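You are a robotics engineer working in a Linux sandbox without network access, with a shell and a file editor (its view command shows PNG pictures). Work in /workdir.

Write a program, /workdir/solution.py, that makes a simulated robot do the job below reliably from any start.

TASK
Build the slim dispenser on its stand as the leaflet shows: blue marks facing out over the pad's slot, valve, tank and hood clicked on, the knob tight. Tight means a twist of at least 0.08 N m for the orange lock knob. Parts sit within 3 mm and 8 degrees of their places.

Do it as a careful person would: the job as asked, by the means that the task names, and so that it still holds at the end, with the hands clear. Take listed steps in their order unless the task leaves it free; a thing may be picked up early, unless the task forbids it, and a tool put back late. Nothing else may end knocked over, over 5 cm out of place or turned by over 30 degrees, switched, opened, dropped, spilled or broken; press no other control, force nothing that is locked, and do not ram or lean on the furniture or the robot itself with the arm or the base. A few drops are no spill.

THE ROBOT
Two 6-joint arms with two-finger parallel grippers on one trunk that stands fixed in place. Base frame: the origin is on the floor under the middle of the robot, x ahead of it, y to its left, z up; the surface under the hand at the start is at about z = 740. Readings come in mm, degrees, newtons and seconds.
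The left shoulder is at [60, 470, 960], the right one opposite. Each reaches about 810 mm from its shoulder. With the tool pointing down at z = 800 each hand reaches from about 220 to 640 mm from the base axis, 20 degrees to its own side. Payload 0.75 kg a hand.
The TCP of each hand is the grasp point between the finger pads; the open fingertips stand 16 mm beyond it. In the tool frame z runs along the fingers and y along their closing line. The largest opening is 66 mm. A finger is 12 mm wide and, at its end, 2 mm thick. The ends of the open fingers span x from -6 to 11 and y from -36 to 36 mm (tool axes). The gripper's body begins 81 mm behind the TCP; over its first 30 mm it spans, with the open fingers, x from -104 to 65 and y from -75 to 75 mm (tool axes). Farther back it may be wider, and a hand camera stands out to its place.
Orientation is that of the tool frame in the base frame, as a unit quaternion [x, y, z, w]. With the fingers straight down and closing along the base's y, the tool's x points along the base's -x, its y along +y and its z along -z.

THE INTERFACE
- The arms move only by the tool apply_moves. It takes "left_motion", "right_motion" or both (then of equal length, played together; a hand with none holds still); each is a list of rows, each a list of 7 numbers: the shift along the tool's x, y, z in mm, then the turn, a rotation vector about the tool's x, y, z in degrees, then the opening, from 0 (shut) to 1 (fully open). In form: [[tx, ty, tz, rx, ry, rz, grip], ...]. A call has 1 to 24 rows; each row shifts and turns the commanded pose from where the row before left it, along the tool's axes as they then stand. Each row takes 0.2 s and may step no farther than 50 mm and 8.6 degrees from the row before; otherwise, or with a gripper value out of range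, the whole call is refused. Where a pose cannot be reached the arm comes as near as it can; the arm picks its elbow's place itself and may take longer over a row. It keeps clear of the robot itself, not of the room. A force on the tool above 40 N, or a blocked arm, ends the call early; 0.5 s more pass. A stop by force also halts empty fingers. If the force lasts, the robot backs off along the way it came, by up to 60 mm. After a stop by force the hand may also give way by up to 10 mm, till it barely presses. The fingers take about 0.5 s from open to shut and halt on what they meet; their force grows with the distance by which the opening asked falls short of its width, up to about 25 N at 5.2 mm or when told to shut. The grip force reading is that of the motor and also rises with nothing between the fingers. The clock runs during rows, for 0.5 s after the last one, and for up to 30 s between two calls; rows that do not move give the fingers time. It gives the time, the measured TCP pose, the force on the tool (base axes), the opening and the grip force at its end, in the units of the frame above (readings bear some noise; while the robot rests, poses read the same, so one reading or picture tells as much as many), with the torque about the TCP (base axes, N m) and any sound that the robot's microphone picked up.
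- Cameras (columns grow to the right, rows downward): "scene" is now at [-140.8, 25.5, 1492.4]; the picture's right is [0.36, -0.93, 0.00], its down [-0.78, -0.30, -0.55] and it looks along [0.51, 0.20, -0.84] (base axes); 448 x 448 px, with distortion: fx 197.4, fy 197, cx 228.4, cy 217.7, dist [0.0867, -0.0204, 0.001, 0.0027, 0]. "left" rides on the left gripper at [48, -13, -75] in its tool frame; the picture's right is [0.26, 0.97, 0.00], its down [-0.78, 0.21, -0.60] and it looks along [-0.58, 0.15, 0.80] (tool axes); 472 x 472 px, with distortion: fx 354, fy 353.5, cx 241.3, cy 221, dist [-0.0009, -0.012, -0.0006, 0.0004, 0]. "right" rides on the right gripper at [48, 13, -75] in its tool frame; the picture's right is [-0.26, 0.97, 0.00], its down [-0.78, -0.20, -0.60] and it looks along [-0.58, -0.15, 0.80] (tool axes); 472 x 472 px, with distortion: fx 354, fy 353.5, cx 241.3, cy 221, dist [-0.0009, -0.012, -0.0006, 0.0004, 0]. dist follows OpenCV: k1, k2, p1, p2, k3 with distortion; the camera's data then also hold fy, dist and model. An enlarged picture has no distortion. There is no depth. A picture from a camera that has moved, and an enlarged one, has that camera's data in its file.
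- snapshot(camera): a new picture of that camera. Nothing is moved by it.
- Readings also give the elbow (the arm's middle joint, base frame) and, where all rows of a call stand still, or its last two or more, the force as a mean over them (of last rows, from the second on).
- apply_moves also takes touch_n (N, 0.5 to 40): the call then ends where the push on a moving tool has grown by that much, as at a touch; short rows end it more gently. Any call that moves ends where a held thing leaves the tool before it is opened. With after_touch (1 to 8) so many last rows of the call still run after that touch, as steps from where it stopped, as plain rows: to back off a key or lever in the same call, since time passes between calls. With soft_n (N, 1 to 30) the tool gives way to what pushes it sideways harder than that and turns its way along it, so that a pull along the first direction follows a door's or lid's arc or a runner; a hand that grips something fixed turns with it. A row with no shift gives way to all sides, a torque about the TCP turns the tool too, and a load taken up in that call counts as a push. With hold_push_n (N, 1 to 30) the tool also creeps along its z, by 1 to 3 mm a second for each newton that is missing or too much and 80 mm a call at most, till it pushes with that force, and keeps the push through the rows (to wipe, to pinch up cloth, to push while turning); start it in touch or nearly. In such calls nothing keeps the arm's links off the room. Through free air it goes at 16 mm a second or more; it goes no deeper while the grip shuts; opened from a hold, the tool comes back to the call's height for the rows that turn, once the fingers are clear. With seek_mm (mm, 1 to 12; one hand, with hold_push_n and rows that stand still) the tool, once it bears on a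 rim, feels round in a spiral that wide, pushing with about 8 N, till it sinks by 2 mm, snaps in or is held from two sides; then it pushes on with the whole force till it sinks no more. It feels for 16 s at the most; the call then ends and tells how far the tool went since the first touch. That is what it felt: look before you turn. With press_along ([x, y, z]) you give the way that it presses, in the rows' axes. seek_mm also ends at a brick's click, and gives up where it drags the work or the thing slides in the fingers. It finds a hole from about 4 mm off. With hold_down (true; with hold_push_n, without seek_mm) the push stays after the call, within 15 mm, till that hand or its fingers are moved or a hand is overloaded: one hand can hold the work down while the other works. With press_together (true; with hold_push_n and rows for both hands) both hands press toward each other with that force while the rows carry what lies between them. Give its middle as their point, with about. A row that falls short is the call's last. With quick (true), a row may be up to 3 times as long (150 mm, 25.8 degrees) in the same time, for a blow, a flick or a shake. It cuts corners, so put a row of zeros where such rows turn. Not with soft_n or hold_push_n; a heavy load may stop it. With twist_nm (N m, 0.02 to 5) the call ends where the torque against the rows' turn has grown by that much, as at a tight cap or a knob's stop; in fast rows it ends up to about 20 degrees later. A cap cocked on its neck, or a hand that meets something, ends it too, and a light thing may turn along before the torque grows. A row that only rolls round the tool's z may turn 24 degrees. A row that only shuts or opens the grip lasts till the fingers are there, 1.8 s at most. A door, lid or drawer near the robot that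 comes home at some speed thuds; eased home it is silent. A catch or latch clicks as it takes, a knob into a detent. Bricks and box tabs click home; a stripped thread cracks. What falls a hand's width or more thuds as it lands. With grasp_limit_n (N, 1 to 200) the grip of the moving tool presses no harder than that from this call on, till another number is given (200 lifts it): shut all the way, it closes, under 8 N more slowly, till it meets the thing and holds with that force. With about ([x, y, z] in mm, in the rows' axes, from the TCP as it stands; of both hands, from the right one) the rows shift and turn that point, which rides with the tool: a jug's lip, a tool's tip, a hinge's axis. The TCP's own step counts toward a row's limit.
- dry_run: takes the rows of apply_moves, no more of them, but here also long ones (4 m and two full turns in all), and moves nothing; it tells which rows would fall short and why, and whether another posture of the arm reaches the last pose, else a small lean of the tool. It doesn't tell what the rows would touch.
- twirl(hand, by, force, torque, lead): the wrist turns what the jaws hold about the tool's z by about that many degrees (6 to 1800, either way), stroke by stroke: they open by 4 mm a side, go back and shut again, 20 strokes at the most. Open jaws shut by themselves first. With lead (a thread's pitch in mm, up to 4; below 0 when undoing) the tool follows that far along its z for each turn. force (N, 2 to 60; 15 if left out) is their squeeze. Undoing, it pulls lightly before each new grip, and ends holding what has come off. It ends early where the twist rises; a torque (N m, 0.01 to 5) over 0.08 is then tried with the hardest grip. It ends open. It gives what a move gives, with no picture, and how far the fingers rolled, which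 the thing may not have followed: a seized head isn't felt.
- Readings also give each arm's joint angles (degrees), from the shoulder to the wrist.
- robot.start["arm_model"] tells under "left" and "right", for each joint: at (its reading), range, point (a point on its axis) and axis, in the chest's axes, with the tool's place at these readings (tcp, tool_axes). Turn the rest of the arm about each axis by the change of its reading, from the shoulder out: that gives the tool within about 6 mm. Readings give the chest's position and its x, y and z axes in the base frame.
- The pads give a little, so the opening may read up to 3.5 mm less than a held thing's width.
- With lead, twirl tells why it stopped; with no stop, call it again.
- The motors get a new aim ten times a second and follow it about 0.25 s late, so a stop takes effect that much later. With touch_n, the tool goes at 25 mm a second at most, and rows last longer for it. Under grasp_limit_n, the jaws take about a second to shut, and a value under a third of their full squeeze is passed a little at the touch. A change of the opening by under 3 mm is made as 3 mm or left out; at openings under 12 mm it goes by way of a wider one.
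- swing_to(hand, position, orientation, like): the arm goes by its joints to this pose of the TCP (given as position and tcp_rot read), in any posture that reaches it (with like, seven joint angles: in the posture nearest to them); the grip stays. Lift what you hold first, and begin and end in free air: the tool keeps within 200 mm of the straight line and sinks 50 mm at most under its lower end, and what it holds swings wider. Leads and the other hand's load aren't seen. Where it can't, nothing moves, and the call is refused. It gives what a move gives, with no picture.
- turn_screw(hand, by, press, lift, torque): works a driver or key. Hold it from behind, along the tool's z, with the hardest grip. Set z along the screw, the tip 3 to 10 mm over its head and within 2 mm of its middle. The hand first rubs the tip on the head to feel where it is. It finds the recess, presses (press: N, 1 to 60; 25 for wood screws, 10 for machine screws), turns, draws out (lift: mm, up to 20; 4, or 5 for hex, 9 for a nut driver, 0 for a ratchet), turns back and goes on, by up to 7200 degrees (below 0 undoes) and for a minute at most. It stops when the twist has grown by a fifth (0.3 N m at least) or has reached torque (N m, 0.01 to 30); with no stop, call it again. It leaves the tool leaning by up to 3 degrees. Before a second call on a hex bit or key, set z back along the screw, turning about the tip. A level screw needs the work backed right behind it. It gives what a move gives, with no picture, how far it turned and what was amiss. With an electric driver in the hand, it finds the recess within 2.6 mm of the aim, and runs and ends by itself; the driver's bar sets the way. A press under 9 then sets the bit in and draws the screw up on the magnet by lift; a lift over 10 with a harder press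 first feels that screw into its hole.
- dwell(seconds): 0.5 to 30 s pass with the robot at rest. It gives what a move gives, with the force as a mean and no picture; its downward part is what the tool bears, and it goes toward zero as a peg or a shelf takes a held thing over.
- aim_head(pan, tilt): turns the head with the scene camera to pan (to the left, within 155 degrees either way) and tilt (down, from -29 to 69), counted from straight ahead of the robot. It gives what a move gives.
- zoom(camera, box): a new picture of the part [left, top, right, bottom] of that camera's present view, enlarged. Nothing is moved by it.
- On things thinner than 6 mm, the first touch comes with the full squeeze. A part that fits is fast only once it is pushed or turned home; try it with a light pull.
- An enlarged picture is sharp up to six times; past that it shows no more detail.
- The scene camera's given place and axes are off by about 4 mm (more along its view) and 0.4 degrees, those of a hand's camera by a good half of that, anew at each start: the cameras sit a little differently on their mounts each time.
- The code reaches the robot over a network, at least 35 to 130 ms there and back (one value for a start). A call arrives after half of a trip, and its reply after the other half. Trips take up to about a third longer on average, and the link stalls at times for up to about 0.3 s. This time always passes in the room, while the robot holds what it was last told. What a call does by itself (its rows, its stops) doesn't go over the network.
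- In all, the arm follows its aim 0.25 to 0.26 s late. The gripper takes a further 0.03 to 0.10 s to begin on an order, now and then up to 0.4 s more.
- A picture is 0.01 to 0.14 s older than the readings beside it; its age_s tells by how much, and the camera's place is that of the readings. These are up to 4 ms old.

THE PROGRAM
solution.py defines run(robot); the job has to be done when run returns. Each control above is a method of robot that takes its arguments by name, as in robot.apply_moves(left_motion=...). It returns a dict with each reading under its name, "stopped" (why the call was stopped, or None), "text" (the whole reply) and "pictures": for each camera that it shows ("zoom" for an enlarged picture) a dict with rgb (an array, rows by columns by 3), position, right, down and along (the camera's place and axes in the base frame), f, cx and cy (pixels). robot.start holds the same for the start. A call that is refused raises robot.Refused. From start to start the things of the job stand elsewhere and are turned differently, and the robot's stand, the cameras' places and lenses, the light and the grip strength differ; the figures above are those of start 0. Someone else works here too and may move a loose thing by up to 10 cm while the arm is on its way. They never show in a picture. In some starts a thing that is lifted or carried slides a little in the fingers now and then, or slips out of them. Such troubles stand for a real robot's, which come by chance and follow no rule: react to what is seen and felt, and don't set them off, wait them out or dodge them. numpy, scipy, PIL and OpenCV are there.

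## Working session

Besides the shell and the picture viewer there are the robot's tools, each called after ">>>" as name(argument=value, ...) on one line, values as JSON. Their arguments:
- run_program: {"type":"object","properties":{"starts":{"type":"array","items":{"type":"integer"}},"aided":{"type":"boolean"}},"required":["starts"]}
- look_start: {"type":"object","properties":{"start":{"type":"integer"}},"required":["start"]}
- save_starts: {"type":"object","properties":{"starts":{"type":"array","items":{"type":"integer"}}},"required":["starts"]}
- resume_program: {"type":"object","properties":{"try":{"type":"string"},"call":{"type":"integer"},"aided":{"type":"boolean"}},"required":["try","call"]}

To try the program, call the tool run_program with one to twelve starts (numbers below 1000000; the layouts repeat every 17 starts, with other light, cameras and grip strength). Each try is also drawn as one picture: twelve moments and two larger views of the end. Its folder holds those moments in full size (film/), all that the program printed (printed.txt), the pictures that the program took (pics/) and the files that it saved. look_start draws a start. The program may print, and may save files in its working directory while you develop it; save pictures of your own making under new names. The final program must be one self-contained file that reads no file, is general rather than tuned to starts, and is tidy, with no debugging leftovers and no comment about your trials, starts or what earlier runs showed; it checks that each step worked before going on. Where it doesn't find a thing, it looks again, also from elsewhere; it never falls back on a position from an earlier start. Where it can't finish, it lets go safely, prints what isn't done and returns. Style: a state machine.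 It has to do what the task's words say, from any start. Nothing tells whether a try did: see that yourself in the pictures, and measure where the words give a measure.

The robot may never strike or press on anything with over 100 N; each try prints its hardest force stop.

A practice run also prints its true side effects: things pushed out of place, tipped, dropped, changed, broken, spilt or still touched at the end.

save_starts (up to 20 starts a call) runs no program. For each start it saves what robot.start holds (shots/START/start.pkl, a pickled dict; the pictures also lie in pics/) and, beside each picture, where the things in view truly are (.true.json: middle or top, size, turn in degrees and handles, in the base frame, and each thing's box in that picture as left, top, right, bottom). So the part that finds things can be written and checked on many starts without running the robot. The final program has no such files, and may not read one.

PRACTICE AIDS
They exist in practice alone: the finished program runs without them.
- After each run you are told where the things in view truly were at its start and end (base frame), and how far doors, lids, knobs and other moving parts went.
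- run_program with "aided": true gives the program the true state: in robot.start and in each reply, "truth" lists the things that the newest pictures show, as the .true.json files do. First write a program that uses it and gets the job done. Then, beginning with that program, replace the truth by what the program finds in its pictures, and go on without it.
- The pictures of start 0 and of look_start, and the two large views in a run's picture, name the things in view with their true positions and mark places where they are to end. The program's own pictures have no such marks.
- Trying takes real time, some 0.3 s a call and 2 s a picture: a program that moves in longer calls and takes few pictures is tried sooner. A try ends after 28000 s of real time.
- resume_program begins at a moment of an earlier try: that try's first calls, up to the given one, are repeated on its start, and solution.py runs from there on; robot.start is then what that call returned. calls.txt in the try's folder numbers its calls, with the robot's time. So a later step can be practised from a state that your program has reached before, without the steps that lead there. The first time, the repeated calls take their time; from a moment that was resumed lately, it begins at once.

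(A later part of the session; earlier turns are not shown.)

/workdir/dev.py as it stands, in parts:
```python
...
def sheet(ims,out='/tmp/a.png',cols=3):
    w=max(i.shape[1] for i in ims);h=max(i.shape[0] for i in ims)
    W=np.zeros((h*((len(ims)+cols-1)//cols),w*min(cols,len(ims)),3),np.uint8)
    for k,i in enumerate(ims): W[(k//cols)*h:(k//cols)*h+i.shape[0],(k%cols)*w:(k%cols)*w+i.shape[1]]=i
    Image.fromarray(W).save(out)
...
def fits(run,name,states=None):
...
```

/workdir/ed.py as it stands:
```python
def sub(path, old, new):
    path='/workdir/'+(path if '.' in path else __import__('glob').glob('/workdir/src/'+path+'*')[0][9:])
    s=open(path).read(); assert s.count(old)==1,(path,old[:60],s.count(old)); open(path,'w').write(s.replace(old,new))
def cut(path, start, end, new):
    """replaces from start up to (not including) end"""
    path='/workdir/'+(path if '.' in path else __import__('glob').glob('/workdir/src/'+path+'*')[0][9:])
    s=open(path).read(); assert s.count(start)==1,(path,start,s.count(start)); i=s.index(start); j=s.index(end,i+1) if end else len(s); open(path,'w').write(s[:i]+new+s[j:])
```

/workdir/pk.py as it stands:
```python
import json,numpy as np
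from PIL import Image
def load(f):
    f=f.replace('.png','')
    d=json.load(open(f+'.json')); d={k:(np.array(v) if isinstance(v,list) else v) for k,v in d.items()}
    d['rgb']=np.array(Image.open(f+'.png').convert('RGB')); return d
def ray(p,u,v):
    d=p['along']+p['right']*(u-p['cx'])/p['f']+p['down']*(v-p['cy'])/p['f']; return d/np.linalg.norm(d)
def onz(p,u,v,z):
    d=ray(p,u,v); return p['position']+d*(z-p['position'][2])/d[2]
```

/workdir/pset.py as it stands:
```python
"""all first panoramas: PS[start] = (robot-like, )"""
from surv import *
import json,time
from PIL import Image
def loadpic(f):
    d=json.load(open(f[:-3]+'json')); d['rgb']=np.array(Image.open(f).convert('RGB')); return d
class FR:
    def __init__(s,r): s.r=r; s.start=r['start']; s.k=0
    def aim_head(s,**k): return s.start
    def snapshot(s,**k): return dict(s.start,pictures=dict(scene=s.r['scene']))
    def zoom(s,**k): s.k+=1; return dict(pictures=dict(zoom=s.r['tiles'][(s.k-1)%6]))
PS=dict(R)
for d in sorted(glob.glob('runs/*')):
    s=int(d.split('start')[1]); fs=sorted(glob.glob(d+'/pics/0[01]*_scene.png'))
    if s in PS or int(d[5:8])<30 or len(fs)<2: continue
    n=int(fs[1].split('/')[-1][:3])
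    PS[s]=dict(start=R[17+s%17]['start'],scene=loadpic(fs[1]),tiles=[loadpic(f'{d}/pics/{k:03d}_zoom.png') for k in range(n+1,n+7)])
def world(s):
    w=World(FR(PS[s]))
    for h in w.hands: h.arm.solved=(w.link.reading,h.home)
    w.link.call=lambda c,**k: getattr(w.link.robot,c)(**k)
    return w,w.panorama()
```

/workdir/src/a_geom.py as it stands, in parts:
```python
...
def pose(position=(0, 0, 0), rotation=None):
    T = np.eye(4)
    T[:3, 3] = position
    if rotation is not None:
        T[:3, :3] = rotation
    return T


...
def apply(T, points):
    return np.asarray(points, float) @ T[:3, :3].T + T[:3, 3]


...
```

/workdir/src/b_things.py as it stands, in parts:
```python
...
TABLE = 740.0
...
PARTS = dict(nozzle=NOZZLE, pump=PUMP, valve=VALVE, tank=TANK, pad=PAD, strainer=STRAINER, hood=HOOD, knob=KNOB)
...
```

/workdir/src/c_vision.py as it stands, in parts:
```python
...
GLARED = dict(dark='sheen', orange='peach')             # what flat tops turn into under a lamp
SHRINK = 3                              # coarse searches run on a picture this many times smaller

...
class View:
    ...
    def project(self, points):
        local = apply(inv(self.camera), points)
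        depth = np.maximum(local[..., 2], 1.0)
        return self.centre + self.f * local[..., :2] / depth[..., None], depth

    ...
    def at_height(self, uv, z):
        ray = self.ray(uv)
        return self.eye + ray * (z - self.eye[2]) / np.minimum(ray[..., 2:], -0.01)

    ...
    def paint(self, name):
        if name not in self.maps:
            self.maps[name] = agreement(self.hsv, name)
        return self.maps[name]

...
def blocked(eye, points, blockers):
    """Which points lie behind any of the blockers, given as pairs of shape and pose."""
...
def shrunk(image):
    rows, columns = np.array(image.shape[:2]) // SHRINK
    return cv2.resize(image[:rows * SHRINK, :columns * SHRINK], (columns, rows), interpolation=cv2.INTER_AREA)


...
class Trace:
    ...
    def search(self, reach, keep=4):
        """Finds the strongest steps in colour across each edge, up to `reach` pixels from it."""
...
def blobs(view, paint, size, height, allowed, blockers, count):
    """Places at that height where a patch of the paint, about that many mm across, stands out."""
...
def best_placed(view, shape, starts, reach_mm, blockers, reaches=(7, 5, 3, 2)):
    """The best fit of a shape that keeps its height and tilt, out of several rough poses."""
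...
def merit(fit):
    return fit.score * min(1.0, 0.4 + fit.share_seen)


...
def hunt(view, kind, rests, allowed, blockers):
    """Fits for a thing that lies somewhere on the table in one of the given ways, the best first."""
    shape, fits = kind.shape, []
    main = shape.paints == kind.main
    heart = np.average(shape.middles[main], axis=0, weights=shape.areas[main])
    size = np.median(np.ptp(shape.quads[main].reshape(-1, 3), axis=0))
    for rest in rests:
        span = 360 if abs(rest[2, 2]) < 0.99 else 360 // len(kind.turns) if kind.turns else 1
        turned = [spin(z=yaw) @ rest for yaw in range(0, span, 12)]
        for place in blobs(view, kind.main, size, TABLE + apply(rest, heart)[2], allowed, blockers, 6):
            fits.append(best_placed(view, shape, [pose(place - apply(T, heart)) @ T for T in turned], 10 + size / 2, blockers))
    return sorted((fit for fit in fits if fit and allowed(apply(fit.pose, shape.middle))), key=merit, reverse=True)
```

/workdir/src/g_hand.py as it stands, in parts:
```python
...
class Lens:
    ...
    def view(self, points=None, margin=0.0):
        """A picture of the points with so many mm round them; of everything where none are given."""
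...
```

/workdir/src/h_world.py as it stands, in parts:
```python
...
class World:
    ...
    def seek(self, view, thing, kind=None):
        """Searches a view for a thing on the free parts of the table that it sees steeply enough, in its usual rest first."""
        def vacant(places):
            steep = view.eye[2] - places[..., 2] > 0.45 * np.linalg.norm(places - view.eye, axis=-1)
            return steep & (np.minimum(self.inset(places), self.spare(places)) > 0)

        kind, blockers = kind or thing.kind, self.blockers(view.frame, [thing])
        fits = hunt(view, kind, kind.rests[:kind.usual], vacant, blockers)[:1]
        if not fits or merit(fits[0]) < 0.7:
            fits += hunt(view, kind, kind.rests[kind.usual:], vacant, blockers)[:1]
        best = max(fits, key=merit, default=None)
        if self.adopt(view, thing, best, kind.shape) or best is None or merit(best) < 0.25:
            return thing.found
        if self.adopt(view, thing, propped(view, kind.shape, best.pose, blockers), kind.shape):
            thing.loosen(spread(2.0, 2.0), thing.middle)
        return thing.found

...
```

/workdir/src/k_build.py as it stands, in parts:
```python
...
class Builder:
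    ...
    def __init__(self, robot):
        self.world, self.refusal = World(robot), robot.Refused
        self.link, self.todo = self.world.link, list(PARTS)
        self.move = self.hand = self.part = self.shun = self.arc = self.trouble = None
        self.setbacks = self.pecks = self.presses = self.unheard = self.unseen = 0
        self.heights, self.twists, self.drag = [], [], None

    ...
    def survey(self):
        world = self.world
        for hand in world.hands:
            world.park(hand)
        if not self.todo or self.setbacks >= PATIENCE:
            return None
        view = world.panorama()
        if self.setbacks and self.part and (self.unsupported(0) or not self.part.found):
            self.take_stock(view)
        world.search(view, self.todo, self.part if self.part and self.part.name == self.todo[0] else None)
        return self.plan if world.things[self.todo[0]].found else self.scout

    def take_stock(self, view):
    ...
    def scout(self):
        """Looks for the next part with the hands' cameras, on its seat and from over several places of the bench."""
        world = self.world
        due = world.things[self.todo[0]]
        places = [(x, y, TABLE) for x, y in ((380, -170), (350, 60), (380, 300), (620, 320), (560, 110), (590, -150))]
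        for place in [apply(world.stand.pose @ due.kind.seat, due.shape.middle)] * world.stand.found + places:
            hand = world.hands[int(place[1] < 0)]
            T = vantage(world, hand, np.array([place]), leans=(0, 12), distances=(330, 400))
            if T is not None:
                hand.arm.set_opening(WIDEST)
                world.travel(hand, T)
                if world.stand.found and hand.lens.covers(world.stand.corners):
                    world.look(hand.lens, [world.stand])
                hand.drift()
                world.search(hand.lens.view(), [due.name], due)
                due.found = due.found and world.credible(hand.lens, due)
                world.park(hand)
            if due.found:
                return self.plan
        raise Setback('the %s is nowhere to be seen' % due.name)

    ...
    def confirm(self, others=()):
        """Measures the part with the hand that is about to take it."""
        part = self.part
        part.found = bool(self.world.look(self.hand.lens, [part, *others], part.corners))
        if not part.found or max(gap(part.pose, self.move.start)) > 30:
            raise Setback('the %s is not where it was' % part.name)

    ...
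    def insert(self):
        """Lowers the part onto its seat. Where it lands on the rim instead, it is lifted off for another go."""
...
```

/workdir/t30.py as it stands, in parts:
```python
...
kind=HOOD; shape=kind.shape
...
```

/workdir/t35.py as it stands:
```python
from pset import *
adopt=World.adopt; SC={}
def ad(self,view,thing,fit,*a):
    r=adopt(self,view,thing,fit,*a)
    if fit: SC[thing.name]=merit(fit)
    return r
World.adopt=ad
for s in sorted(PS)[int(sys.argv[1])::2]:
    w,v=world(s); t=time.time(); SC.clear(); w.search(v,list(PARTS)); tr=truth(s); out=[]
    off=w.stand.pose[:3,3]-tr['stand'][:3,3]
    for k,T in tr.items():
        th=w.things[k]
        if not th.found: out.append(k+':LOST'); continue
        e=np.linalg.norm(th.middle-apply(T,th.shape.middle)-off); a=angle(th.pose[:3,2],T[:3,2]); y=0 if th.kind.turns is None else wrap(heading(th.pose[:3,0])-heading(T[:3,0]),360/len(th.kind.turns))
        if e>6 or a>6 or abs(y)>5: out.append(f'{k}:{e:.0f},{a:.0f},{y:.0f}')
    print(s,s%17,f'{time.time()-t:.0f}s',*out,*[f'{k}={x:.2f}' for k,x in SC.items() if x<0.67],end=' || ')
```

```bash
cd /workdir; cat src/i_plan.py src/g_hand.py
```

```text
# --------------------------------------------------------------------------- choosing hands, grips and places

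STANDOFF = 80.0                         # how far back from a grip the hand takes its first look
LIFT = 35.0
REGRIP = 4.0                            # the price of putting a part down and taking it anew
HOLDS = dict(                           # the width between the fingers, and from where to where along the part's z
    nozzle=(24, 29, 40), pump=(28, 13, 36), valve=(22, 8, 19), tank=(56, 112, 142), pad=(46, 38, 61),
    strainer=(40.6, 26, 37), hood=(56, 4, 24), knob=(26.6, 0.5, 14))
PASSING = dict(                         # how far above its seat a part clears all that it goes into or over
    nozzle=29, pump=8, valve=8, tank=66, pad=16, strainer=26, hood=20, knob=9)


class Grip:
    """The tool's pose in a part's frame."""

    def __init__(self, T, width, cost=0.0):
        self.pose, self.width, self.cost, self.opening = T, width, cost, min(width + 18, WIDEST)


@lru_cache
def grips(name):
    """The grips on a part, leaving out those that its symmetry repeats. The tank is as broad as the jaws open, so
    lying flat it is taken by the step under its neck or by the wall at its open end. Where the hood's sides are out
    of reach, its stud will do."""
    kind, (width, low, high) = PARTS[name], HOLDS[name]
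    found = []
    for lean in np.outer((0, 15, 25, 35, 45, 55, 70, 90, 110, 125, 135, 145, 155, 180), (1, -1)).flat[1:-1]:
        sine, cosine = np.sin(np.radians(lean)), np.cos(np.radians(lean))
        z = (low + high) / 2 - max((high - low) / 2 - 1.3 - 5 * abs(sine), 0) * np.clip(2 * cosine, -1, 1)
        found.append(Grip(leaning((2 * sine, 0, z), 0, lean), width))
        if kind is TANK and abs(lean) <= 70:
            found.append(Grip(leaning((0, -8 * sine, 143 + 5 * abs(sine)), 90, lean), 59, 1.0))
        if kind is TANK and abs(lean) >= 125:
            found += [Grip(leaning((x, 16 * sine, 14 * cosine ** 2 + 2), 90, lean), 3, 1.0) for x in (-31.5, 31.5)]
        if kind is HOOD and 25 <= lean <= 55:
            found += [Grip(spin(z=a) @ leaning((4 * sine, 0, 25.3 + 5 * sine), 0, lean), 6, 5.0) for a in range(0, 180, 20)]
    if kind is TANK:
        found += [Grip(leaning((0, -15 * np.sign(lean), 143 + 5 * np.sin(np.radians(abs(lean)))), 90, lean), 59, 2.0)
                  for lean in np.outer((45, 55, 70, 79), (1, -1)).flat]
    if kind.turns == (0,):
        found += [Grip(spin(z=180) @ grip.pose, grip.width, grip.cost) for grip in found]
    return [grip for grip in found if min(
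        solid.distance(np.eye(4), apply(grip.pose, gripper_points(grip.opening)[0])).min() for solid in kind.solids) > 0.3]


def alike(kind, T):
    """The poses that look the same as T, as far as they can be gripped."""
    turns = kind.turns or heading(-T[2]) + np.arange(0, 360, 15 if abs(T[2, 2]) > 0.95 else 180)
    return np.array([T @ spin(z=a) for a in turns])


def rise(world, part):
    """How far a part is lifted before it may go sideways."""
    off_seat = part.middle - apply(world.stand.pose @ part.kind.seat, part.shape.middle)
    return max(LIFT, PASSING[part.name] + 20 - off_seat[2]) if np.hypot(off_seat[0], off_seat[1]) < 20 else LIFT


class Move:
    """A hand takes a part with a grip and brings it to a goal, which is its seat or a place on the table; or it
    shoves the part with its fingers shut, along a path that is given in the part's frame."""

    def __init__(self, cost, part, hand, grip, goal=None, seats=False, path=()):
        self.cost, self.part, self.hand, self.grip, self.goal, self.seats = cost, part, hand, grip, goal, seats
        self.start, self.path = part.pose, path


class Planner:
    """Finds the cheapest chain of moves that brings a part to its seat, by way of the table where need be.

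    Place 0 is where the part is, place 1 its seat and the others lie on the table. Each place has a row for each of
    the poses that look alike there, and `prices` holds what it costs a hand to be at a row with a grip. The prices
    are varied after setbacks, so that another way gets its turn. With `shun`, the first move has to end on the table
    and well away from that point. With `starts`, the part is taken to be at whichever of those poses suits best."""

    def __init__(self, world, part, setbacks=0, without=(), shun=None, starts=()):
        self.world, self.part, self.without, self.shun = world, part, [part, *without], shun
        self.ample = 20 if starts else 8
        holder = next((hand for hand in world.hands if hand.held is part), None)
        self.grips = grips(part.name) + ([Grip(inv(part.local), holder.held_width + 1.5)] if holder else [])
        self.whims = np.random.default_rng(setbacks).random((2, 1, len(self.grips))) * min(0.7 * max(setbacks - 1, 0), 3)
        self.rows, self.places = np.zeros((0, 4, 4)), np.zeros(0, int)
        self.prices, self.checked = np.zeros((2, 0, len(self.grips))), set()
        here = [part.pose[None]] if holder else [alike(part.kind, T) for T in starts or [part.pose]]
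        self.add(np.concatenate(here)[None], rise(world, part))
        self.add(alike(part.kind, world.stand.pose @ part.kind.seat)[None], PASSING[part.name] + 20)
        if holder:
            self.prices[:, 0] = np.inf
            self.prices[world.hands.index(holder), 0, -1] = 0
            self.checked.add((world.hands.index(holder), 0, len(self.grips) - 1))

    def add(self, poses, lift, crowding=0.0):
        """Adds places, each given as its rows."""
        rows = poses.reshape(-1, 4, 4)
        tools = rows[:, None] @ np.array([grip.pose for grip in self.grips])
        lean = np.degrees(np.arccos(np.clip(-tools[..., 2, 2], -1, 1))) * np.where(tools[..., 2, 0] < 0.01, 1, -1)
        base = (np.minimum(abs(lean - 25), abs(lean + 25) + 20) / 40) ** 2 + [grip.cost for grip in self.grips]
        base += np.repeat(np.ones(len(poses)) * crowding, poses.shape[1])[:, None]
        usable = (abs(lean) < 75) & (abs(tools[..., 2, 1]) < 0.45)
        usable &= (tools[..., 2, :3] @ BODY_SHAPE.points.T).min(-1) + tools[..., 2, 3] > TABLE + 8
        prices, T = np.full((2, *base.shape), np.inf), tools[usable]
        for i, hand in enumerate(self.world.hands):
            prices[i][usable] = base[usable] + hand.strain(T) + hand.strain(backed(T, STANDOFF)) / 2 + hand.strain(raised(T, lift)) / 2
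        first = self.places[-1] + 1 if len(self.places) else 0
        self.places = np.r_[self.places, first + np.repeat(np.arange(len(poses)), poses.shape[1])]
        self.rows, self.prices = np.r_[self.rows, rows], np.concatenate([self.prices, prices + self.whims], 1)

    def add_table(self):
        world, kind = self.world, self.part.kind
        spots = apply(world.stand.pose, list(product(range(-200, 161, 30), range(-300, 401, 35), [2])))
        spots = spots[np.minimum(world.inset(spots), world.spare(spots, self.without)) > 25]
        box = np.array(list(product(*np.linspace(kind.shape.low, kind.shape.high, 3).T)))
        for rest in kind.steady:
            upright = abs(rest[2, 2]) > 0.99
            span = 360 if not upright else 360 // len(kind.turns) if kind.turns else 1
            turned = np.array([alike(kind, spin(z=yaw) @ rest) for yaw in range(0, span, 15)])
            outline = spots[:, None, None] + np.array([apply(T, box) * (1, 1, 0) for T in turned[:, 0]])
            room = np.minimum(world.inset(outline) + 10, world.spare(outline, self.without)).min(-1)
            poses = np.array([shift(x, y, TABLE) for x, y, _ in spots])[:, None, None] @ turned
            self.add(poses[room > 14], LIFT, (np.maximum(50 - room[room > 14], 0) / 25) ** 2)

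    def tightness(self, i, row, k):
        """The price of the room that a hand has at a row, coming and going with its fingers open."""
        hand, grip = self.world.hands[i], self.grips[k]
        T, spares = self.rows[row] @ grip.pose, []
        opening = min(grip.width + 12, WIDEST) if self.places[row] else grip.opening
        for P in [backed(T, back) for back in (0, 10, 30, 55, STANDOFF)] + [raised(T, LIFT)]:
            q = hand.posture(P)
            spares.append(-1 if q is None else self.world.clearance(hand, q, opening, self.without, other_at=self.world.other(hand).home))
            if spares[-1] < 0:
                return np.inf
        return 2 * (max(self.ample - min(spares[1:]), 0) / 8) ** 2

    def chain(self):
        """The cheapest chain at present prices: its cost, and the hand, row and grip at which each move starts and ends."""
        starts = np.searchsorted(self.places, np.arange(self.places[-1] + 1))
        value = np.full(len(starts), np.inf)
        for _ in range(4):
            value[:2] = np.inf, 0
            arriving = self.prices + value[self.places, None]
            leaving = self.prices + arriving.min(1, keepdims=True)
            value = REGRIP + np.minimum.reduceat(leaving.min((0, 2)), starts)
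        steps, place, cost = [], 0, None
        while place != 1 and len(steps) < 8:
            ends = arriving
            if place == 0 and self.shun is not None:
                near = (self.places == 1) | (np.linalg.norm(self.rows[:, :2, 3] - self.shun[:2], axis=1) < 140)
                ends = np.where(near[:, None], np.inf, arriving)
            rows = np.nonzero(self.places == place)[0]
            total = self.prices[:, rows] + ends.min(1, keepdims=True)
            i, row, k = np.unravel_index(total.argmin(), total.shape)
            cost = total.min() if cost is None else cost
            if cost == np.inf:
                break
            steps += [(i, rows[row], k), (i, ends[i, :, k].argmin(), k)]
            place = self.places[steps[-1][1]]
        return cost, steps

    def solved(self):
        """The cheapest chain whose every step has had its room checked."""
        for _ in range(400):
            cost, steps = self.chain()
            unchecked = set(steps) - self.checked
            if not unchecked:
                return cost, steps
            for step in unchecked:
                self.prices[step] += self.tightness(*step)
            self.checked |= unchecked
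        return np.inf, []

    def best(self):
        cost, steps = self.solved()
        if cost <= REGRIP + 2:
            return cost, steps
        self.add_table()
        return self.solved()

    def first_move(self):
        cost, steps = self.best()
        if not steps:
            return None
        (i, start, k), (_, end, _) = steps[:2]
        grip = self.grips[k]
        turned = inv(self.part.pose) @ self.rows[start]
        return Move(cost, self.part, self.world.hands[i], Grip(turned @ grip.pose, grip.width),
                    inv(self.world.stand.pose) @ self.rows[end] @ inv(turned), self.places[end] == 1)


def shoves(world, part):
    """The ways in which shut fingers can slide or swing a part over the table, each as the hand, the tool's poses
    and the part's likely pose at the end. Pushed off its middle, it turns about a point on the other side of that."""
    half, level = (part.shape.high - part.shape.low) / 2, np.argsort(abs(part.pose[2, :3]))[:2]

    def free(swing):
        points = apply(swing @ part.pose, part.kind.surface)
        return world.spare(points, [part]).min() > -8 and world.inset(points).min() > -0.3 * part.shape.radius

    for (i, j), side, share in product((level, level[::-1]), (1, -1), (-0.7, 0.001, 0.7)):
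        way, off = side * unit(part.pose[:3, i] * (1, 1, 0)), share * half[j] * unit(part.pose[:3, j] * (1, 1, 0))
        pivot = part.middle - off * np.mean(half[level] ** 2) / (off @ off)
        tip = part.middle + off - way * (half[i] + 7)
        rate = np.degrees(1 / np.cross(tip - pivot, way)[2])
        swings = list(takewhile(free, (turned_about(np.eye(4), pivot, turn(UP * rate * mm)) for mm in range(0, 130, 10))))
        for hand, lean in product(world.hands, (0, 20)):
            def roomy(T, without=(part,)):
                return hand.strain(T) < 3 and world.clearance(hand, hand.posture(T), 0, without, other_at=world.other(hand).home) > 1

            ahead = heading(tip - hand.chain.shoulder)
            start = leaning(tip - 18 * way, ahead, lean)
            if roomy(start, ()) and roomy(backed(start, STANDOFF), ()):
                path = list(takewhile(roomy, (leaning(apply(M, tip), ahead, lean) for M in swings)))
                yield from ((hand, [start] + path[:n + 1], swings[n] @ part.pose) for n in range(3, len(path)))


def best_shove(world, part, setbacks):
    """The shove after which a part is easiest to bring to its seat."""
    options = list(shoves(world, part))
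    planner = Planner(world, part, setbacks, starts=[end for _, _, end in options])
    cost, steps = planner.best()
    if not options or not steps:
        return None
    hand, path, _ = options[steps[0][1] * len(options) // np.sum(planner.places == 0)]
    return Move(cost, part, hand, Grip(inv(part.pose) @ path[0], 30), path=inv(part.pose) @ path)


def cheapest(options, surcharge):
    """The best of the pairs of price and option, once a costly surcharge is added to those that could still win."""
    best = np.inf, None
    for cost, option in sorted(options, key=lambda pair: pair[0]):
        if cost >= best[0] - 0.1:
            break
        best = min(best, (cost + surcharge(option), option), key=lambda pair: pair[0])
    return best


def vantage(world, hand, points, across=np.zeros(3), without=(), leans=(30, 45, 58), distances=(170, 230, 300, 380)):
    """A pose from which the hand's camera sees the points, as far as can be at right angles to `across`."""
    centre, mount = points.mean(0), hand.camera.local
    sight = unit(mount[:3, 2] - 0.33 * mount[:3, 1])
    blockers = [(thing.shape, thing.pose) for thing in world.known(without)] + world.other(hand).blockers(False)
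    options = []
    for azimuth in heading(centre - hand.chain.shoulder) + np.arange(-90, 91, 15):
        for lean in leans:
            for distance in distances:
                T = leaning((0, 0, 0), azimuth, lean)
                way = T[:3, :3] @ sight
                T[:3, 3] = centre - way * distance - T[:3, :3] @ mount[:3, 3]
                options.append((hand.strain(T) + distance / 200 + 2 * (way @ across) ** 2 + way[2] ** 2, T))

    def surcharge(T):
        if world.clearance(hand, hand.posture(T), WIDEST) < 20:
            return np.inf
        return 8 * blocked(apply(T, mount[:3, 3]), points, blockers).mean()

    return cheapest(options, surcharge)[1]


def widest_arc(world, part, point, opening):
    """The hand that can circle farthest round an upright with its fingertips at a point on it, and its poses on the
    way, clockwise and relative to that point. The less the tool leans, the truer it runs."""
    options = []
    for hand, lean in product(world.hands, (0, 15, 25, 35, 45, 55)):
        def easy(T):
            T = pose(point) @ T
            return (hand.strain(T) < 2.5 and hand.posture(backed(T, 45)) is not None
                    and world.clearance(hand, hand.posture(raised(T, 10)), opening, [part], other_at=world.other(hand).home) > 2)

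        poses = [leaning((0, 0, 0), heading(point - hand.chain.shoulder) + aside, lean) for aside in range(90, -91, -5)]
        arcs = [list(arc) for good, arc in groupby(poses, easy) if good]
        options += [(5 * len(arc) - 1.5 * lean, hand, arc) for arc in arcs]
    if not options:
        raise Setback('no hand can get at the top of the %s' % part.name)
    return max(options, key=lambda option: option[0])[1:]


# --------------------------------------------------------------------------- a hand with its camera

FLEX = spread(1.8, 0.6)                 # what the joints' offsets leave unexplained
BODY_SHAPE = Shape([moved(block(*solid.half[:2], -solid.half[2], solid.half[2], 'dark'), solid.placed) for solid in BODY])
LIMB_SHAPE = Shape([block(35, 35, -20, 325, 'dark')])


class Hand:
    """One arm in terms of where its tool truly is."""

    def __init__(self, link, belief, side):
        self.link, self.side, self.arm = link, side, Arm(link, side)
        self.chain = self.arm.chain
        self.joints = Joints(belief, self.arm)
        self.tool = Frame(belief, np.eye(4), self.joints, FLEX)
        picture = link.robot.start['pictures'][side]
        self.camera = Frame(belief, inv(self.arm.read) @ camera_of(picture), self.tool, spread(2.4, 0.25))
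        self.lens = Lens(link, side, picture, self.camera)
        self.low, self.high = (self.chain.limits + (5, -5)).T
        self.low[[2, 4]] = 20, 14
        self.held, self.held_width, self.drifted_at = None, 0.0, self.arm.read
        self.home = self.chain.solve(leaning(self.chain.shoulder + (230, 0, 75), 0, 0))

    @property
    def pose(self):
        return self.tool.pose

    @property
    def q(self):
        return self.arm.q + self.joints.offsets

    @property
    def width(self):
        return round(self.arm.width, 1)

    def posture(self, T):
        """True joint angles for a true pose, or None where the arm cannot take it."""
        q = self.chain.solve(T @ inv(self.tool.local))
        return q if self.allows(q) else None

    def allows(self, q):
        return ((self.low < q - self.joints.offsets) & (q - self.joints.offsets < self.high)).all(-1)

    def strain(self, T):
        """How awkward one pose or many are for the arm, from 0 to infinity."""
        q = self.chain.solve(T @ inv(self.tool.local))
        near = np.maximum(self.low + (10, 15, 50, 70, 25, 25) - q, q - self.high + (10, 10, 25, 70, 12, 25))
        return np.where(self.allows(q), (np.maximum(near / (10, 10, 20, 40, 15, 20), 0) ** 2).sum(-1), np.inf)

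    def at(self, q):
        return self.chain.tool(q) @ self.tool.local

    def skeleton(self, q):
        """Shoulder, elbow and wrist."""
        moves = self.chain.links(q)
        return np.array([apply(moves[i], self.chain.points[i]) for i in (1, 2, 4)])

    def spheres(self, q):
        """Centres and radii of balls that enclose the arm and its gripper."""
        shoulder, elbow, wrist = self.skeleton(q)
        gripper = apply(self.at(q), [(0, 40, -100), (0, -40, -100), (-65, 0, -120), (35, 0, -100), (0, 0, -45), (0, 0, -5)])
        centres = np.r_[np.linspace(shoulder, elbow, 6), np.linspace(elbow, wrist, 7)[1:], gripper]
        return centres, np.r_[np.full(12, 45.0), 52, 52, 58, 48, 55, 38]

    def blockers(self, own_view):
        fingers = [(finger_shape(self.width), self.pose)]
        if own_view:
            return fingers
        joints = self.skeleton(self.q)
        limbs = [(LIMB_SHAPE, pose(a, align(UP, b - a))) for a, b in zip(joints, joints[1:])]
        return fingers + [(BODY_SHAPE, self.pose)] + limbs

    def load(self):
        """Points all over the held part, in the tool's frame. One that is not seen where it was may have swung down
        about the fingertips, as far as to hang from them."""
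        if not self.held:
            return np.zeros((0, 3))
        points = apply(self.held.local, self.held.kind.surface)
        if not self.held.misses:
            return points
        lies, down = points.mean(0) - TIP, -self.pose[2, :3]
        swing = wrap(heading(down[[2, 0]]) - heading(lies[[2, 0]]))
        return np.concatenate([(points - TIP) @ turn([0, share * swing, 0]).T + TIP for share in np.linspace(0, 1, 5)])

    def drift(self):
        """Lets go of what was known about the flex, by as much as the arm has moved."""
        mm, degrees = gap(self.drifted_at, self.arm.read)
        if mm + degrees > 0.3:
            kept = np.exp(-(mm / 200 + degrees / 40) ** 2 / 2 - 0.002 - mm / 3000)
            self.tool.fade(kept)
            self.tool.belief.cover[self.tool.slot, self.tool.slot] += (1 - kept ** 2) * FLEX
            self.tool.local, self.drifted_at = blend(np.eye(4), self.tool.local, kept), self.arm.read

    def as_read(self, T):
        q = self.chain.solve(T @ inv(self.tool.local))
        if np.isnan(q).any():
            raise Setback('a pose lies out of reach')
        return q - self.joints.offsets

    def checked(self, trouble):
        if self.held and self.arm.width < self.held_width - 2.5:
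            raise Setback('the %s slipped out' % self.held.name)
        if trouble:
            raise Setback('the %s arm was stopped: %s' % (self.side, trouble))

    def follow(self, poses):
        self.checked(self.arm.follow([self.as_read(T) for T in poses]))

    def glide(self, T, mm=12.0):
        """A straight move."""
        self.follow(line(self.pose, T, mm, mm / 3))

    def creep(self, T, point=TIP, mm=4.0):
        """A short move that brings a point of the tool to where the pose has it."""
        self.checked(self.arm.creep(point, -self.miss(T, point), mm))

    def steer(self, T, point=TIP):
        """Creeps to a pose, or glides where the tool also has to turn."""
        if gap(self.pose, T)[1] > 1.2:
            self.glide(T, 6)
        else:
            self.creep(T, point)

    def descend(self, T, point, rim=0.0):
        """Lets a point of the tool down to where a pose has it, or till it gets no further. The steps are short round
        the height of the rim; below that the tool is guided, and only large errors to the side are steered against."""
        self.arm.touching, owed, step = True, 0.0, 0.0
        for _ in range(20 + int(self.miss(T, point)[2] / 5)):
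            miss = self.miss(T, point)
            if miss[2] < -1.5 or owed > (2 if miss[2] < rim + 1 else step + 1):
                break
            step, aside = np.clip(abs(miss[2] - rim) - 1.5, 1.5, np.clip(miss[2] + 1, 1.5, 5)), miss * (1, 1, 0)
            if miss[2] < rim - 1:
                aside *= max(1 - 1.3 / max(np.linalg.norm(aside), 0.1), 0)
            self.creep(pose(-aside - UP * step) @ self.pose, point)
            owed = max(0.8 * owed + step - (miss[2] - self.miss(T, point)[2]) - 0.15 * step, 0)

    def bear(self, forces, enough=lambda: False):
        """Pushes down with one force after the other, as long as the tool stays on what it bears on."""
        start = self.pose
        for force in forces:
            self.checked(self.arm.push(-UP * force))
            if enough() or gap(start, self.pose)[0] > 9:
                break

    def withdraw(self, rise=0.0):
        """Lifts the tool by so many mm and backs it off along its z, as far as the arm allows."""
        start = raised(self.pose, rise)
        ends = [backed(start, mm) for mm in (60, 45, 30, 15)]
        self.follow(line(self.pose, start, 5) + line(start, next((T for T in ends if self.posture(T) is not None), start), 12))
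        self.arm.touching = False

    def miss(self, T, point=TIP):
        """From where a pose has a point of the tool to where it is."""
        return apply(self.pose, point) - apply(T, point)

    def twist_about(self, point):
        """The torque on the tool about the upright through a point, in N m."""
        return self.arm.reading('moment')[2] + np.cross(self.pose[:3, 3] - point, self.arm.force)[2] / 1000

    def swing(self, route, check=None):
        """A move through the postures of a route, in short pieces where there is something to check on the way."""
        stops = [self.arm.q] + [q - self.joints.offsets for q in route]
        postures = [q for a, b in zip(stops, stops[1:]) for q in self.arm.sweep(a, b, 22.0 if self.held else 35.0)]
        while check and len(postures) > 7:
            self.checked(self.arm.follow(postures[:5]))
            postures = postures[5:]
            check()
        self.checked(self.arm.follow(postures))


class Lens:
    """Takes enlarged pictures of given places."""

    def __init__(self, link, name, picture, frame):
        self.link, self.name, self.frame = link, name, frame
        self.f, self.centre, self.size = picture['f'], np.array([picture['cx'], picture['cy']]), len(picture['rgb'])

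    def pixels(self, points):
        local = apply(inv(self.frame.pose), points)
        return self.centre + self.f * local[..., :2] / np.maximum(local[..., 2:], 1.0)

    def covers(self, points):
        return (np.abs(self.pixels(points) - self.size / 2) < self.size / 2).all(-1).mean() > 0.2

    def view(self, points=None, margin=0.0):
        """A picture of the points with so many mm round them; of everything where none are given."""
        low, high = np.zeros(2), np.full(2, self.size)
        if points is not None:
            uv = self.pixels(points)
            extra = self.f * margin / np.linalg.norm(points - self.frame.pose[:3, 3], axis=1).min()
            low, high = np.clip(uv.min(0) - extra, 0, self.size), np.clip(uv.max(0) + extra, 0, self.size)
        half = max((high - low).max(), self.size / 6) / 2
        middle = np.clip((low + high) / 2, half, self.size - half)
        return View(self.link.zoom(self.name, [*(middle - half), *(middle + half)]), self.frame)
```

```bash
cd /workdir; cat > t44.py <<'E'
from pset import *
import dev
b0=blobs; ims=[]
def b2(view,paint,size,height,allowed,blockers,count):
    r=b0(view,paint,size,height,allowed,blockers,20)
    if paint=='white' and size<30 and not ims:
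        print(size,height,r.round()[:,:2].tolist())
        im=view.rgb.copy()
        for k,(u,v) in enumerate(view.project(r)[0]): cv2.putText(im,str(k),(int(u),int(v)),0,.6,(255,0,0),2)
        small = shrunk(view.paint(paint))
        def beneath(where, z=height):
            return view.at_height((np.argwhere(where)[:, ::-1] + 0.5) * SHRINK, z)
        small[small > 0] *= allowed(beneath(small > 0))
        small[small > 0] *= ~blocked(view.eye, beneath(small > 0,737), blockers)
        m=cv2.resize(small,im.shape[1::-1]); im[...,2]=np.where(m>.5,0,im[...,2]);im[...,0]=np.where(m>.5,0,im[...,0]); ims.append(im)
    return r[:count]
dev.blobs=b2
w,v=world(int(sys.argv[1])); w.search(v,list(PARTS)); sheet(ims)
E
python t44.py 17
```

```text
24.0 768.0762849317206 [[732.0, 365.0], [734.0, 391.0], [734.0, 439.0], [734.0, 488.0], [731.0, 513.0], [654.0, 523.0], [516.0, 61.0], [539.0, 305.0], [226.0, -241.0], [496.0, 363.0], [484.0, 370.0], [260.0, -242.0], [399.0, -242.0], [417.0, -242.0], [544.0, 519.0], [507.0, 327.0], [592.0, -242.0], [447.0, 388.0], [451.0, 455.0], [544.0, 406.0]]
```

View /tmp/a.png

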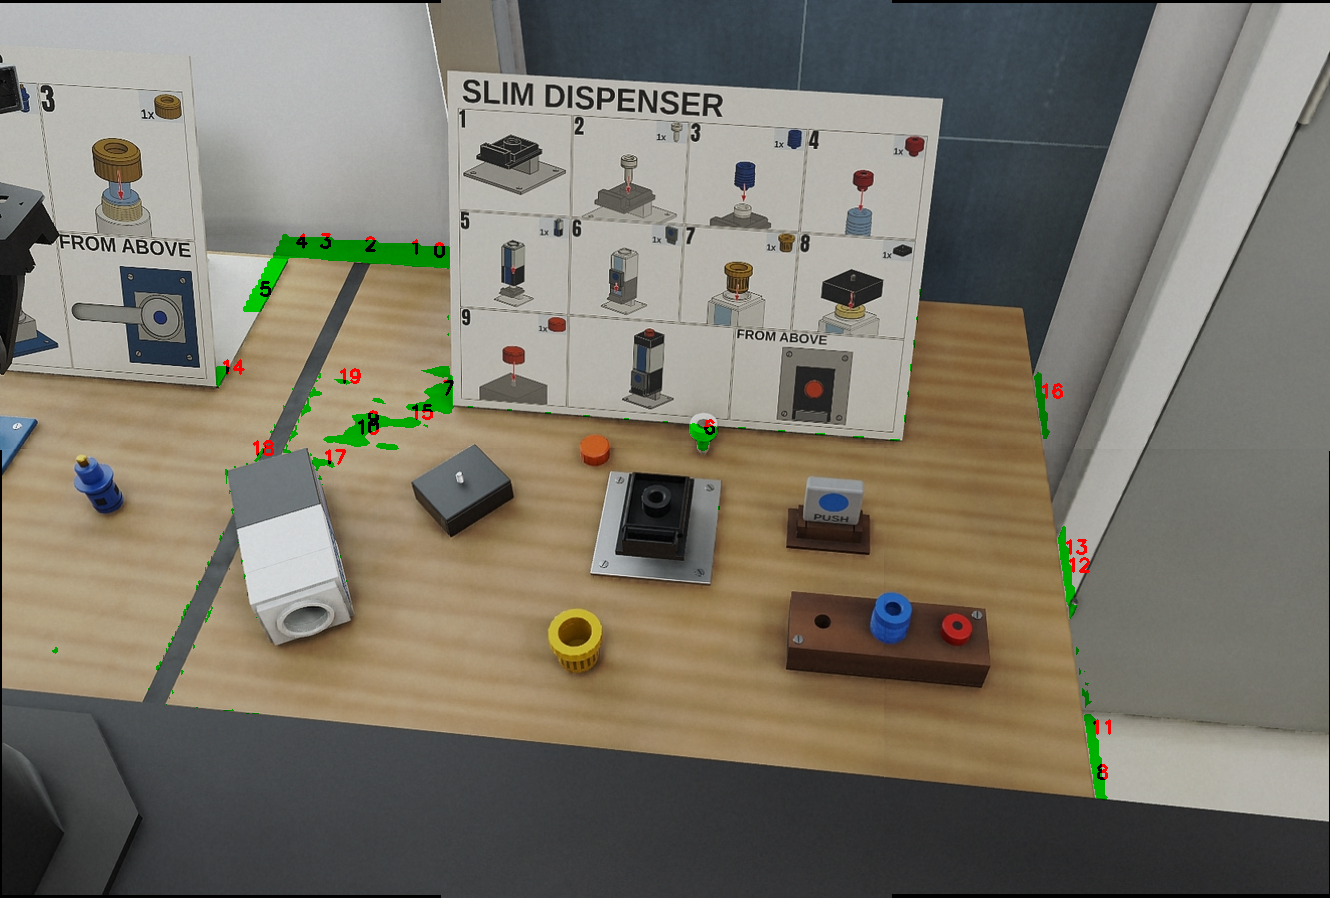

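```bash
cd /workdir; cat > /tmp/e.py <<'E'
import sys; sys.path.insert(0,'/workdir')
from ed import *
sub('c','''        for place in blobs(view, kind.main, size, TABLE + apply(rest, heart)[2], allowed, blockers, 6):
            fits.append(best_placed(view, shape, [pose(place - apply(T, heart)) @ T for T in turned], 10 + size / 2, blockers))
    return sorted((fit for fit in fits if fit and allowed(apply(fit.pose, shape.middle))), key=merit, reverse=True)''',
'''        for place in blobs(view, kind.main, size, TABLE + apply(rest, heart)[2], allowed, blockers, 14):
            fit = best_placed(view, shape, [pose(place - apply(T, heart)) @ T for T in turned], 10 + size / 2, blockers)
            if fit and allowed(apply(fit.pose, shape.middle)):
                fits.append(fit)
                if merit(fit) > CLEAR:
                    break
    return sorted(fits, key=merit, reverse=True)''')
sub('c','''SHRINK = 3 ''','''CLEAR = 0.7                             # a fit of this merit ends a search
SHRINK = 3 ''')
sub('h','merit(fits[0]) < 0.7:','merit(fits[0]) < CLEAR:')
sub('k','''        return self.plan if world.things[self.todo[0]].found else self.scout
''','''        due = world.things[self.todo[0]]
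        if self.vain > 1:
            due.found, self.vain = False, 0
        return self.plan if due.found else self.scout
''')
sub('k','''part.corners))
        if not part.found or max(''','''part.corners))
        self.vain = 0 if part.found else self.vain + 1
        if not part.found or max(''')
sub('k','self.unheard = self.unseen = 0','self.unheard = self.unseen = self.vain = 0')
E
python /tmp/e.py; (python t35.py 0 > /tmp/o0.txt &  python t35.py 1 > /tmp/o1.txt; wait); cat /tmp/o0.txt /tmp/o1.txt | tr '|' '\n' | grep -E "[:=]" | tr '\n' '|'; cat hook.py
```

```text
0 0 4s tank:1,0,-180 | 8 8 10s stand=0.62 | 10 10 10s nozzle:1,14,0 tank:0,0,-180 | 20 3 8s leaflet:92,0,0 | 24 7 7s stand=0.63 | 49 15 7s stand=0.65 | 59 8 12s stand=0.66 strainer=0.64 | 61 10 6s nozzle:1,14,0 tank:0,0,180 | 3 3 8s leaflet:94,0,0 stand=0.62 | 5 5 7s stand=0.63 | 7 7 7s stand=0.63 | 9 9 5s knob=0.63 | 25 8 9s stand=0.62 | 27 10 6s nozzle:1,15,0 tank:1,0,180 | 29 12 7s tank:2,0,-180 | 31 14 7s stand=0.66 | 33 16 8s stand=0.65 | 44 10 7s nozzle:1,14,0 tank:0,0,180 | 46 12 4s tank:1,0,180 | 50 16 9s stand=0.66 | 54 3 6s leaflet:91,0,0 | 58 7 9s stand=0.60 |

# ---- development hook
import time as _time, os as _os, traceback as _tb
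from PIL import Image as _Image
np.set_printoptions(suppress=True, precision=1, linewidth=200)
_LOG = open('log.txt', 'w'); _N = [0]; _B = [None]; _SH = []; _SB = []
def log(*a):
    print(*a, file=_LOG, flush=True)
def _rel(th):
    w = _B[0].world
    if th.name not in PARTS or not w.stand.found: return ''
    E = inv(w.stand.pose @ th.kind.seat) @ th.pose
    s = f' seat{E[:3,3]} {turn_of(E)}' if np.linalg.norm(E[:3, 3]) < 100 else f' at{th.middle}'
    if isinstance(th.parent, Frame) and any(th.parent is h.tool for h in w.hands) and _B[0].move:
        G = th.local @ _B[0].move.grip.pose
        s += f' inhand{apply(G, TIP) - TIP} {turn_of(G)}'
    return s
_match = World.match
def _m(self, view, frame, shape, blockers, *doubt):
    T0 = frame.pose; fit = _match(self, view, frame, shape, blockers, *doubt)
    view.items = getattr(view, 'items', []) + [(shape, fit.pose, blockers, fit.likeness)]
    view.note = f'{getattr(frame, "name", "fingers")} s={fit.likeness:.2f} p={fit.paint:.2f} v={fit.share_seen:.2f} d={change(shape, T0, fit.pose)}'
    if not hasattr(frame, 'name'): log('     ', view.note)
    return fit
World.match = _m
_obs = World.observe
def _o(self, view, th):
    view.note = th.name; r = _obs(self, view, th); log('     ', getattr(view, 'n', ''), r, view.note, _rel(th)); return r
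World.observe = _o
def _flush():
    while _SH:
        view = _SH.pop(0); sc = 1.0 if view.size[0] < 600 else 0.7
        im = cv2.resize(np.clip(255 * (view.rgb / 255.) ** 0.75, 0, 255).astype(np.uint8), None, fx=sc, fy=sc)
        for uv, score in getattr(view, 'dots', []):
            for u, v in (uv + .5) * sc - .5: cv2.circle(im, (int(u * 16), int(v * 16)), 9, (0, 255, 0) if score > SEEN else (255, 0, 255), -1, cv2.LINE_AA, 4)
        if view.who != 'scene': im = np.ascontiguousarray(im[::-1, ::-1])
        cv2.putText(im, f'{view.n} {view.who[0]} {view.state}', (4, 16), 0, .55, (255, 255, 0), 1, cv2.LINE_AA)
        _Image.fromarray(im).save(f'v{view.n:03d}.jpg', quality=88)
_m2 = World.match
def _m3(self, view, frame, shape, blockers, *doubt):
    fit = _m2(self, view, frame, shape, blockers, *doubt)
    view.dots = getattr(view, 'dots', []) + [(Trace(view, shape, fit.pose, blockers, 5.0).uv, fit.likeness)]
    return fit
World.match = _m3
_adopt = World.adopt
def _ad(self, view, thing, fit, *a):
    if fit: view.dots = getattr(view, 'dots', []) + [(Trace(view, thing.shape, fit.pose, (), 5.0).uv, merit(fit) - FOUND + SEEN)]
    r = _adopt(self, view, thing, fit, *a); log('      seek', thing.name, r, fit and (round(merit(fit), 2), apply(fit.pose, thing.shape.middle), fit.pose[:3, 2])); return r
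World.adopt = _ad
def _tag(view, who):
    _flush(); _N[0] += 1; view.n, view.who, view.state = _N[0], who, _B[0].now; _SH.append(view); return view
_view = Lens.view
Lens.view = lambda self, *a, **k: _tag(_view(self, *a, **k), self.name)
_pano = World.panorama
World.panorama = lambda self, *a, **k: _tag(_pano(self, *a, **k), 'scene')
def _hoodrel():
    b = _B[0]
    if b.now not in ('align', 'insert') or b.part.name != 'hood': return ''
    E = inv(b.seat()) @ b.part.pose
    return f'HOOD {E[0,3]:.2f} {E[1,3]:.2f} {E[2,3]:.2f} {wrap(heading(E[:3,0]), 180):.2f}'
_call = Link.call; _C = [0]
def _c(self, control, **k):
    r = _call(self, control, **k); _C[0] += 1
    side = 'left' if 'left_motion' in k else 'right' if 'right_motion' in k else None
    if side:
        arm = next(h.arm for h in _B[0].world.hands if h.side == side)
        snd = [l for l in r['text'].split('\n') if l.startswith(('sound', 'heard')) or 'click' in l or 'thud' in l or 'crack' in l]
        log(f"  t{r['t']:.0f} {side[0]}{len(k[side + '_motion'])} at{arm.read[:3,3]} lag{twist_between(arm.read, arm.aim)} F{arm.force} w{arm.width}", f'M{arm.reading("moment")[2]:.2f}' if _B[0].now in ('run_down', 'tighten') else '', {a: b for a, b in k.items() if 'motion' not in a} or '', r['stopped'] or '', *snd, _hoodrel())
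    return r
Link.call = _c
def _wrap(name):
    f = getattr(Builder, name)
    def g(self):
        self.now = name; m = self.move; self.__dict__.pop('wake', None)
        if name not in ('wake', 'grasp', 'lift', 'click', 'release') and not (name == 'run_down' and len(self.heights) % 4): _save(self, name)
        log(name.upper(), *((m.part.name, m.hand.side, m.grip.width, round(angle((m.start @ m.grip.pose)[:3,2], -UP)), round(m.cost, 1), 'seat' if m.seats else 'shove' if len(m.path) else f'aside{m.goal[:3,3]}') if m and name in ('approach', 'align', 'set_down') else (self.part.name, np.array(self.offset()), self.link.snaps, self.link.pops) if name in ('run_down', 'press', 'verify', 'release', 'insert', 'click') else (np.array(self.offset()), self.drag, np.round(self.twists[-1:], 2).tolist()) if name == 'tighten' else ()), f'cpu{_time.process_time():.0f} #{_CALLS[0]}')
        try: return f(self)
        except (Setback, self.refusal) as e: log('SETBACK', e); _SB.append(f'{name}:{str(e)[:60]}'); raise
    g.__name__ = name
    setattr(Builder, name, g)
for _n in [n for n in 'wake survey scout plan approach shove grasp lift carry align insert click wind run_down tighten set_down release verify press recover let_go'.split() if hasattr(Builder, n)]: _wrap(_n)
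import pickle as _pk
_REC = []; _Z = [0]
_zoom = Link.zoom
_TR = {}
def _truth(r):
    for l in r['text'].split('\n'):
        if l.startswith('heard'): log('   ZOOM', l)
    t = r.get('truth') or []
    t = t.get('things', []) if isinstance(t, dict) else t
    out = ''
    for th in t:
        for key in ('body', 'hood', 'knob', 'valve'):
            if key in th['name'] and 'centre' in th:
                v = (*map(int, th['centre']), th.get('tilt'), *([int(th['yaw'])] if key == 'knob' else []))
                if _TR.get(key) != v: _TR[key] = v; out += f' {key}{v}'
    if out: log('   TRUE', out)
def _z(self, camera, box):
    _Z[0] += 1; r = self.robot.zoom(camera=camera, box=[int(round(v)) for v in box]); _truth(r); return r['pictures']['zoom']
Link.zoom = _z
_m4 = World.match
def _m5(self, view, frame, shape, blockers, *doubt):
    fit = _m4(self, view, frame, shape, blockers, *doubt)
    if getattr(view, 'who', 'scene') != 'scene' and hasattr(frame, 'name'):
        names = {id(t.shape): n for n, t in self.things.items()}; names[id(BODY_SHAPE)] = 'BODY'; names[id(LIMB_SHAPE)] = 'LIMB'
        names.update({id(finger_shape(h.width)): h.width for h in self.hands})
        _REC.append(dict(z=_Z[0] - 1, n=view.n, name=frame.name, camera=view.camera, T=fit.pose, like=fit.likeness, seen=fit.share_seen, state=view.state, blockers=[(names[id(s)], T) for s, T in blockers]))
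    return fit
World.match = _m5
def main(b): b.run()

class _Stop(BaseException): pass
def until(b, name, part):
    f = getattr(Builder, name)
    def g(self):
        if self.todo[0] == part and (name != 'release' or self.move.seats): raise _Stop
        return f(self)
    setattr(Builder, name, g)
    try: b.run()
    except _Stop: pass
    setattr(Builder, name, f)
_cm = World.check_way
def _cm2(self, view, th, bl, fit):
    T = th.pose; _cm(self, view, th, bl, fit)
    if gap(T, th.pose)[1] > 90: log('      FLIPPED', th.name)
World.check_way = _cm2

_rm = World.rematch
def _rm2(self, view, th, bl, fit):
    note, dots = view.note, list(view.dots); r = _rm(self, view, th, bl, fit)
    if r is fit: view.note, view.dots = note + ' (rematched)', dots
    else: log('      SLID', th.name, round(fit.likeness, 2), round(r.likeness, 2), change(th.shape, fit.pose, r.pose)); _SB.append(f'slid {th.name} {fit.likeness:.2f}>{r.likeness:.2f} {np.linalg.norm(change(th.shape, fit.pose, r.pose)[:3]):.0f}mm')
    return r
World.rematch = _rm2

# ---- checkpoints for resume_program
_CALLS = [0]
class _Counting:
    def __init__(self, robot): self._r = robot
    def __getattr__(self, n):
        v = getattr(self._r, n)
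        if n in ('start', 'Refused') or not callable(v): return v
        def f(*a, **k):
            _CALLS[0] += 1; return v(*a, **k)
        return f
def _shared():
    d = {'K' + n: k for n, k in dict(FIXTURES, **PARTS, neighbour=NEIGHBOUR).items()}
    d.update({'S' + n[1:]: k.shape for n, k in list(d.items())})
    d.update({'C' + n: c for n, c in globals().items() if isinstance(c, type)})
    return d
def _save(b, state):
    ids = {id(v): k for k, v in _shared().items()}
    ids[id(b.world.link.robot)] = 'robot'; ids[id(b.refusal)] = 'refusal'; ids[id(b.link.reading)] = 'reading'
    class P(_pk.Pickler):
        def persistent_id(self, o): return ids.get(id(o))
        def reducer_override(self, o):
            if 'C' + type(o).__name__ in ids.values() and not isinstance(o, (type, BaseException)):
                return object.__new__, (type(o),), {k: v for k, v in o.__dict__.items() if k not in ('solved', 'trouble')}
            return NotImplemented
    _os.makedirs('ck', exist_ok=True)
    with open(f'ck/{_CALLS[0]:04d}_{state}_{b.todo[0] if b.todo else ""}.pkl', 'wb') as f: P(f).dump(b)
    _pk.dump({k: v for k, v in b.link.reading.items() if k != 'pictures'}, open(f.name.replace('ck/', 'ck/r'), 'wb'))
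def load(robot, run, call):
    import glob
    name = sorted(glob.glob(f'/workdir/runs/{run}*/ck/{call:04d}_*'), key=_os.path.getmtime)[-1]
    d = dict(_shared(), robot=robot, refusal=robot.Refused, reading=None)
    class U(_pk.Unpickler):
        def persistent_load(self, k): return d[k]
    b = U(open(name, 'rb')).load(); b.trouble = None; b.__dict__.setdefault('unseen', 0); b.move and b.move.__dict__.setdefault('path', ()); [t.__dict__.setdefault(k, 0) for t in b.world.things.values() for k in ('misses', 'marked')]; [t.__dict__.setdefault('scores', {}) for t in b.world.things.values()]; _CALLS[0] = call
    b.link.reading = robot.start if 'left_position' in robot.start else robot.dwell(seconds=0.5)
    for h in b.world.hands: h.arm.solved = (None, None)
    return b, name.split('/')[-1][5:].rsplit('_', 1)[0]
RESUME = None
def run(robot):
    robot = _Counting(robot)
    if RESUME:
        b, state = load(robot, *RESUME); _B[0] = b; log('RESUMED', state)
        b.wake = getattr(b, state)
    else:
        b = _B[0] = Builder(robot)
    b.now = ''
    try: main(b)
    except Exception as e: log(_tb.format_exc()); print('EXC', repr(e)[:200])
    print('snaps', b.link.snaps, 'pops', b.link.pops, 'unheard', b.unheard, 'twists', np.round(b.twists, 2).tolist()[-6:], 'strokes', len(b.heights), len(b.twists))
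    if _SB: print('SETBACKS', *_SB, sep=' | ')
    _flush(); _pk.dump(_REC, open('fits.pkl', 'wb'))
def tru(b, keys=('body','hood','knob')):
    t = b.link.reading.get('truth') or []
    t = t.get('things', []) if isinstance(t, dict) else t
    return ' '.join(f"{k}:{th['centre'][0]:.0f},{th['centre'][1]:.0f},{th['centre'][2]:.0f}/{th['yaw']:.0f}/{th['tilt']}" for k in keys for th in t if k in th['name'])
_srch = World.search
def _srch2(self, view, names, due=None):
    if getattr(view, 'who', '') == 'scene':
        for n in PARTS:
            if n not in _B[0].todo:
                th = self.things[n]; bl = self.blockers(view.frame, [th]); tr = Trace(view, th.shape, th.pose, bl)
                if tr.share_seen > 0.5 and len(tr.points) >= 15:
                    f = _match(self, view, th, th.shape, bl, spread(0.5, 0.5)); log('      stock', n, round(tr.share_seen, 2), round(f.likeness, 2))
    return _srch(self, view, names, due)
World.search = _srch2
```

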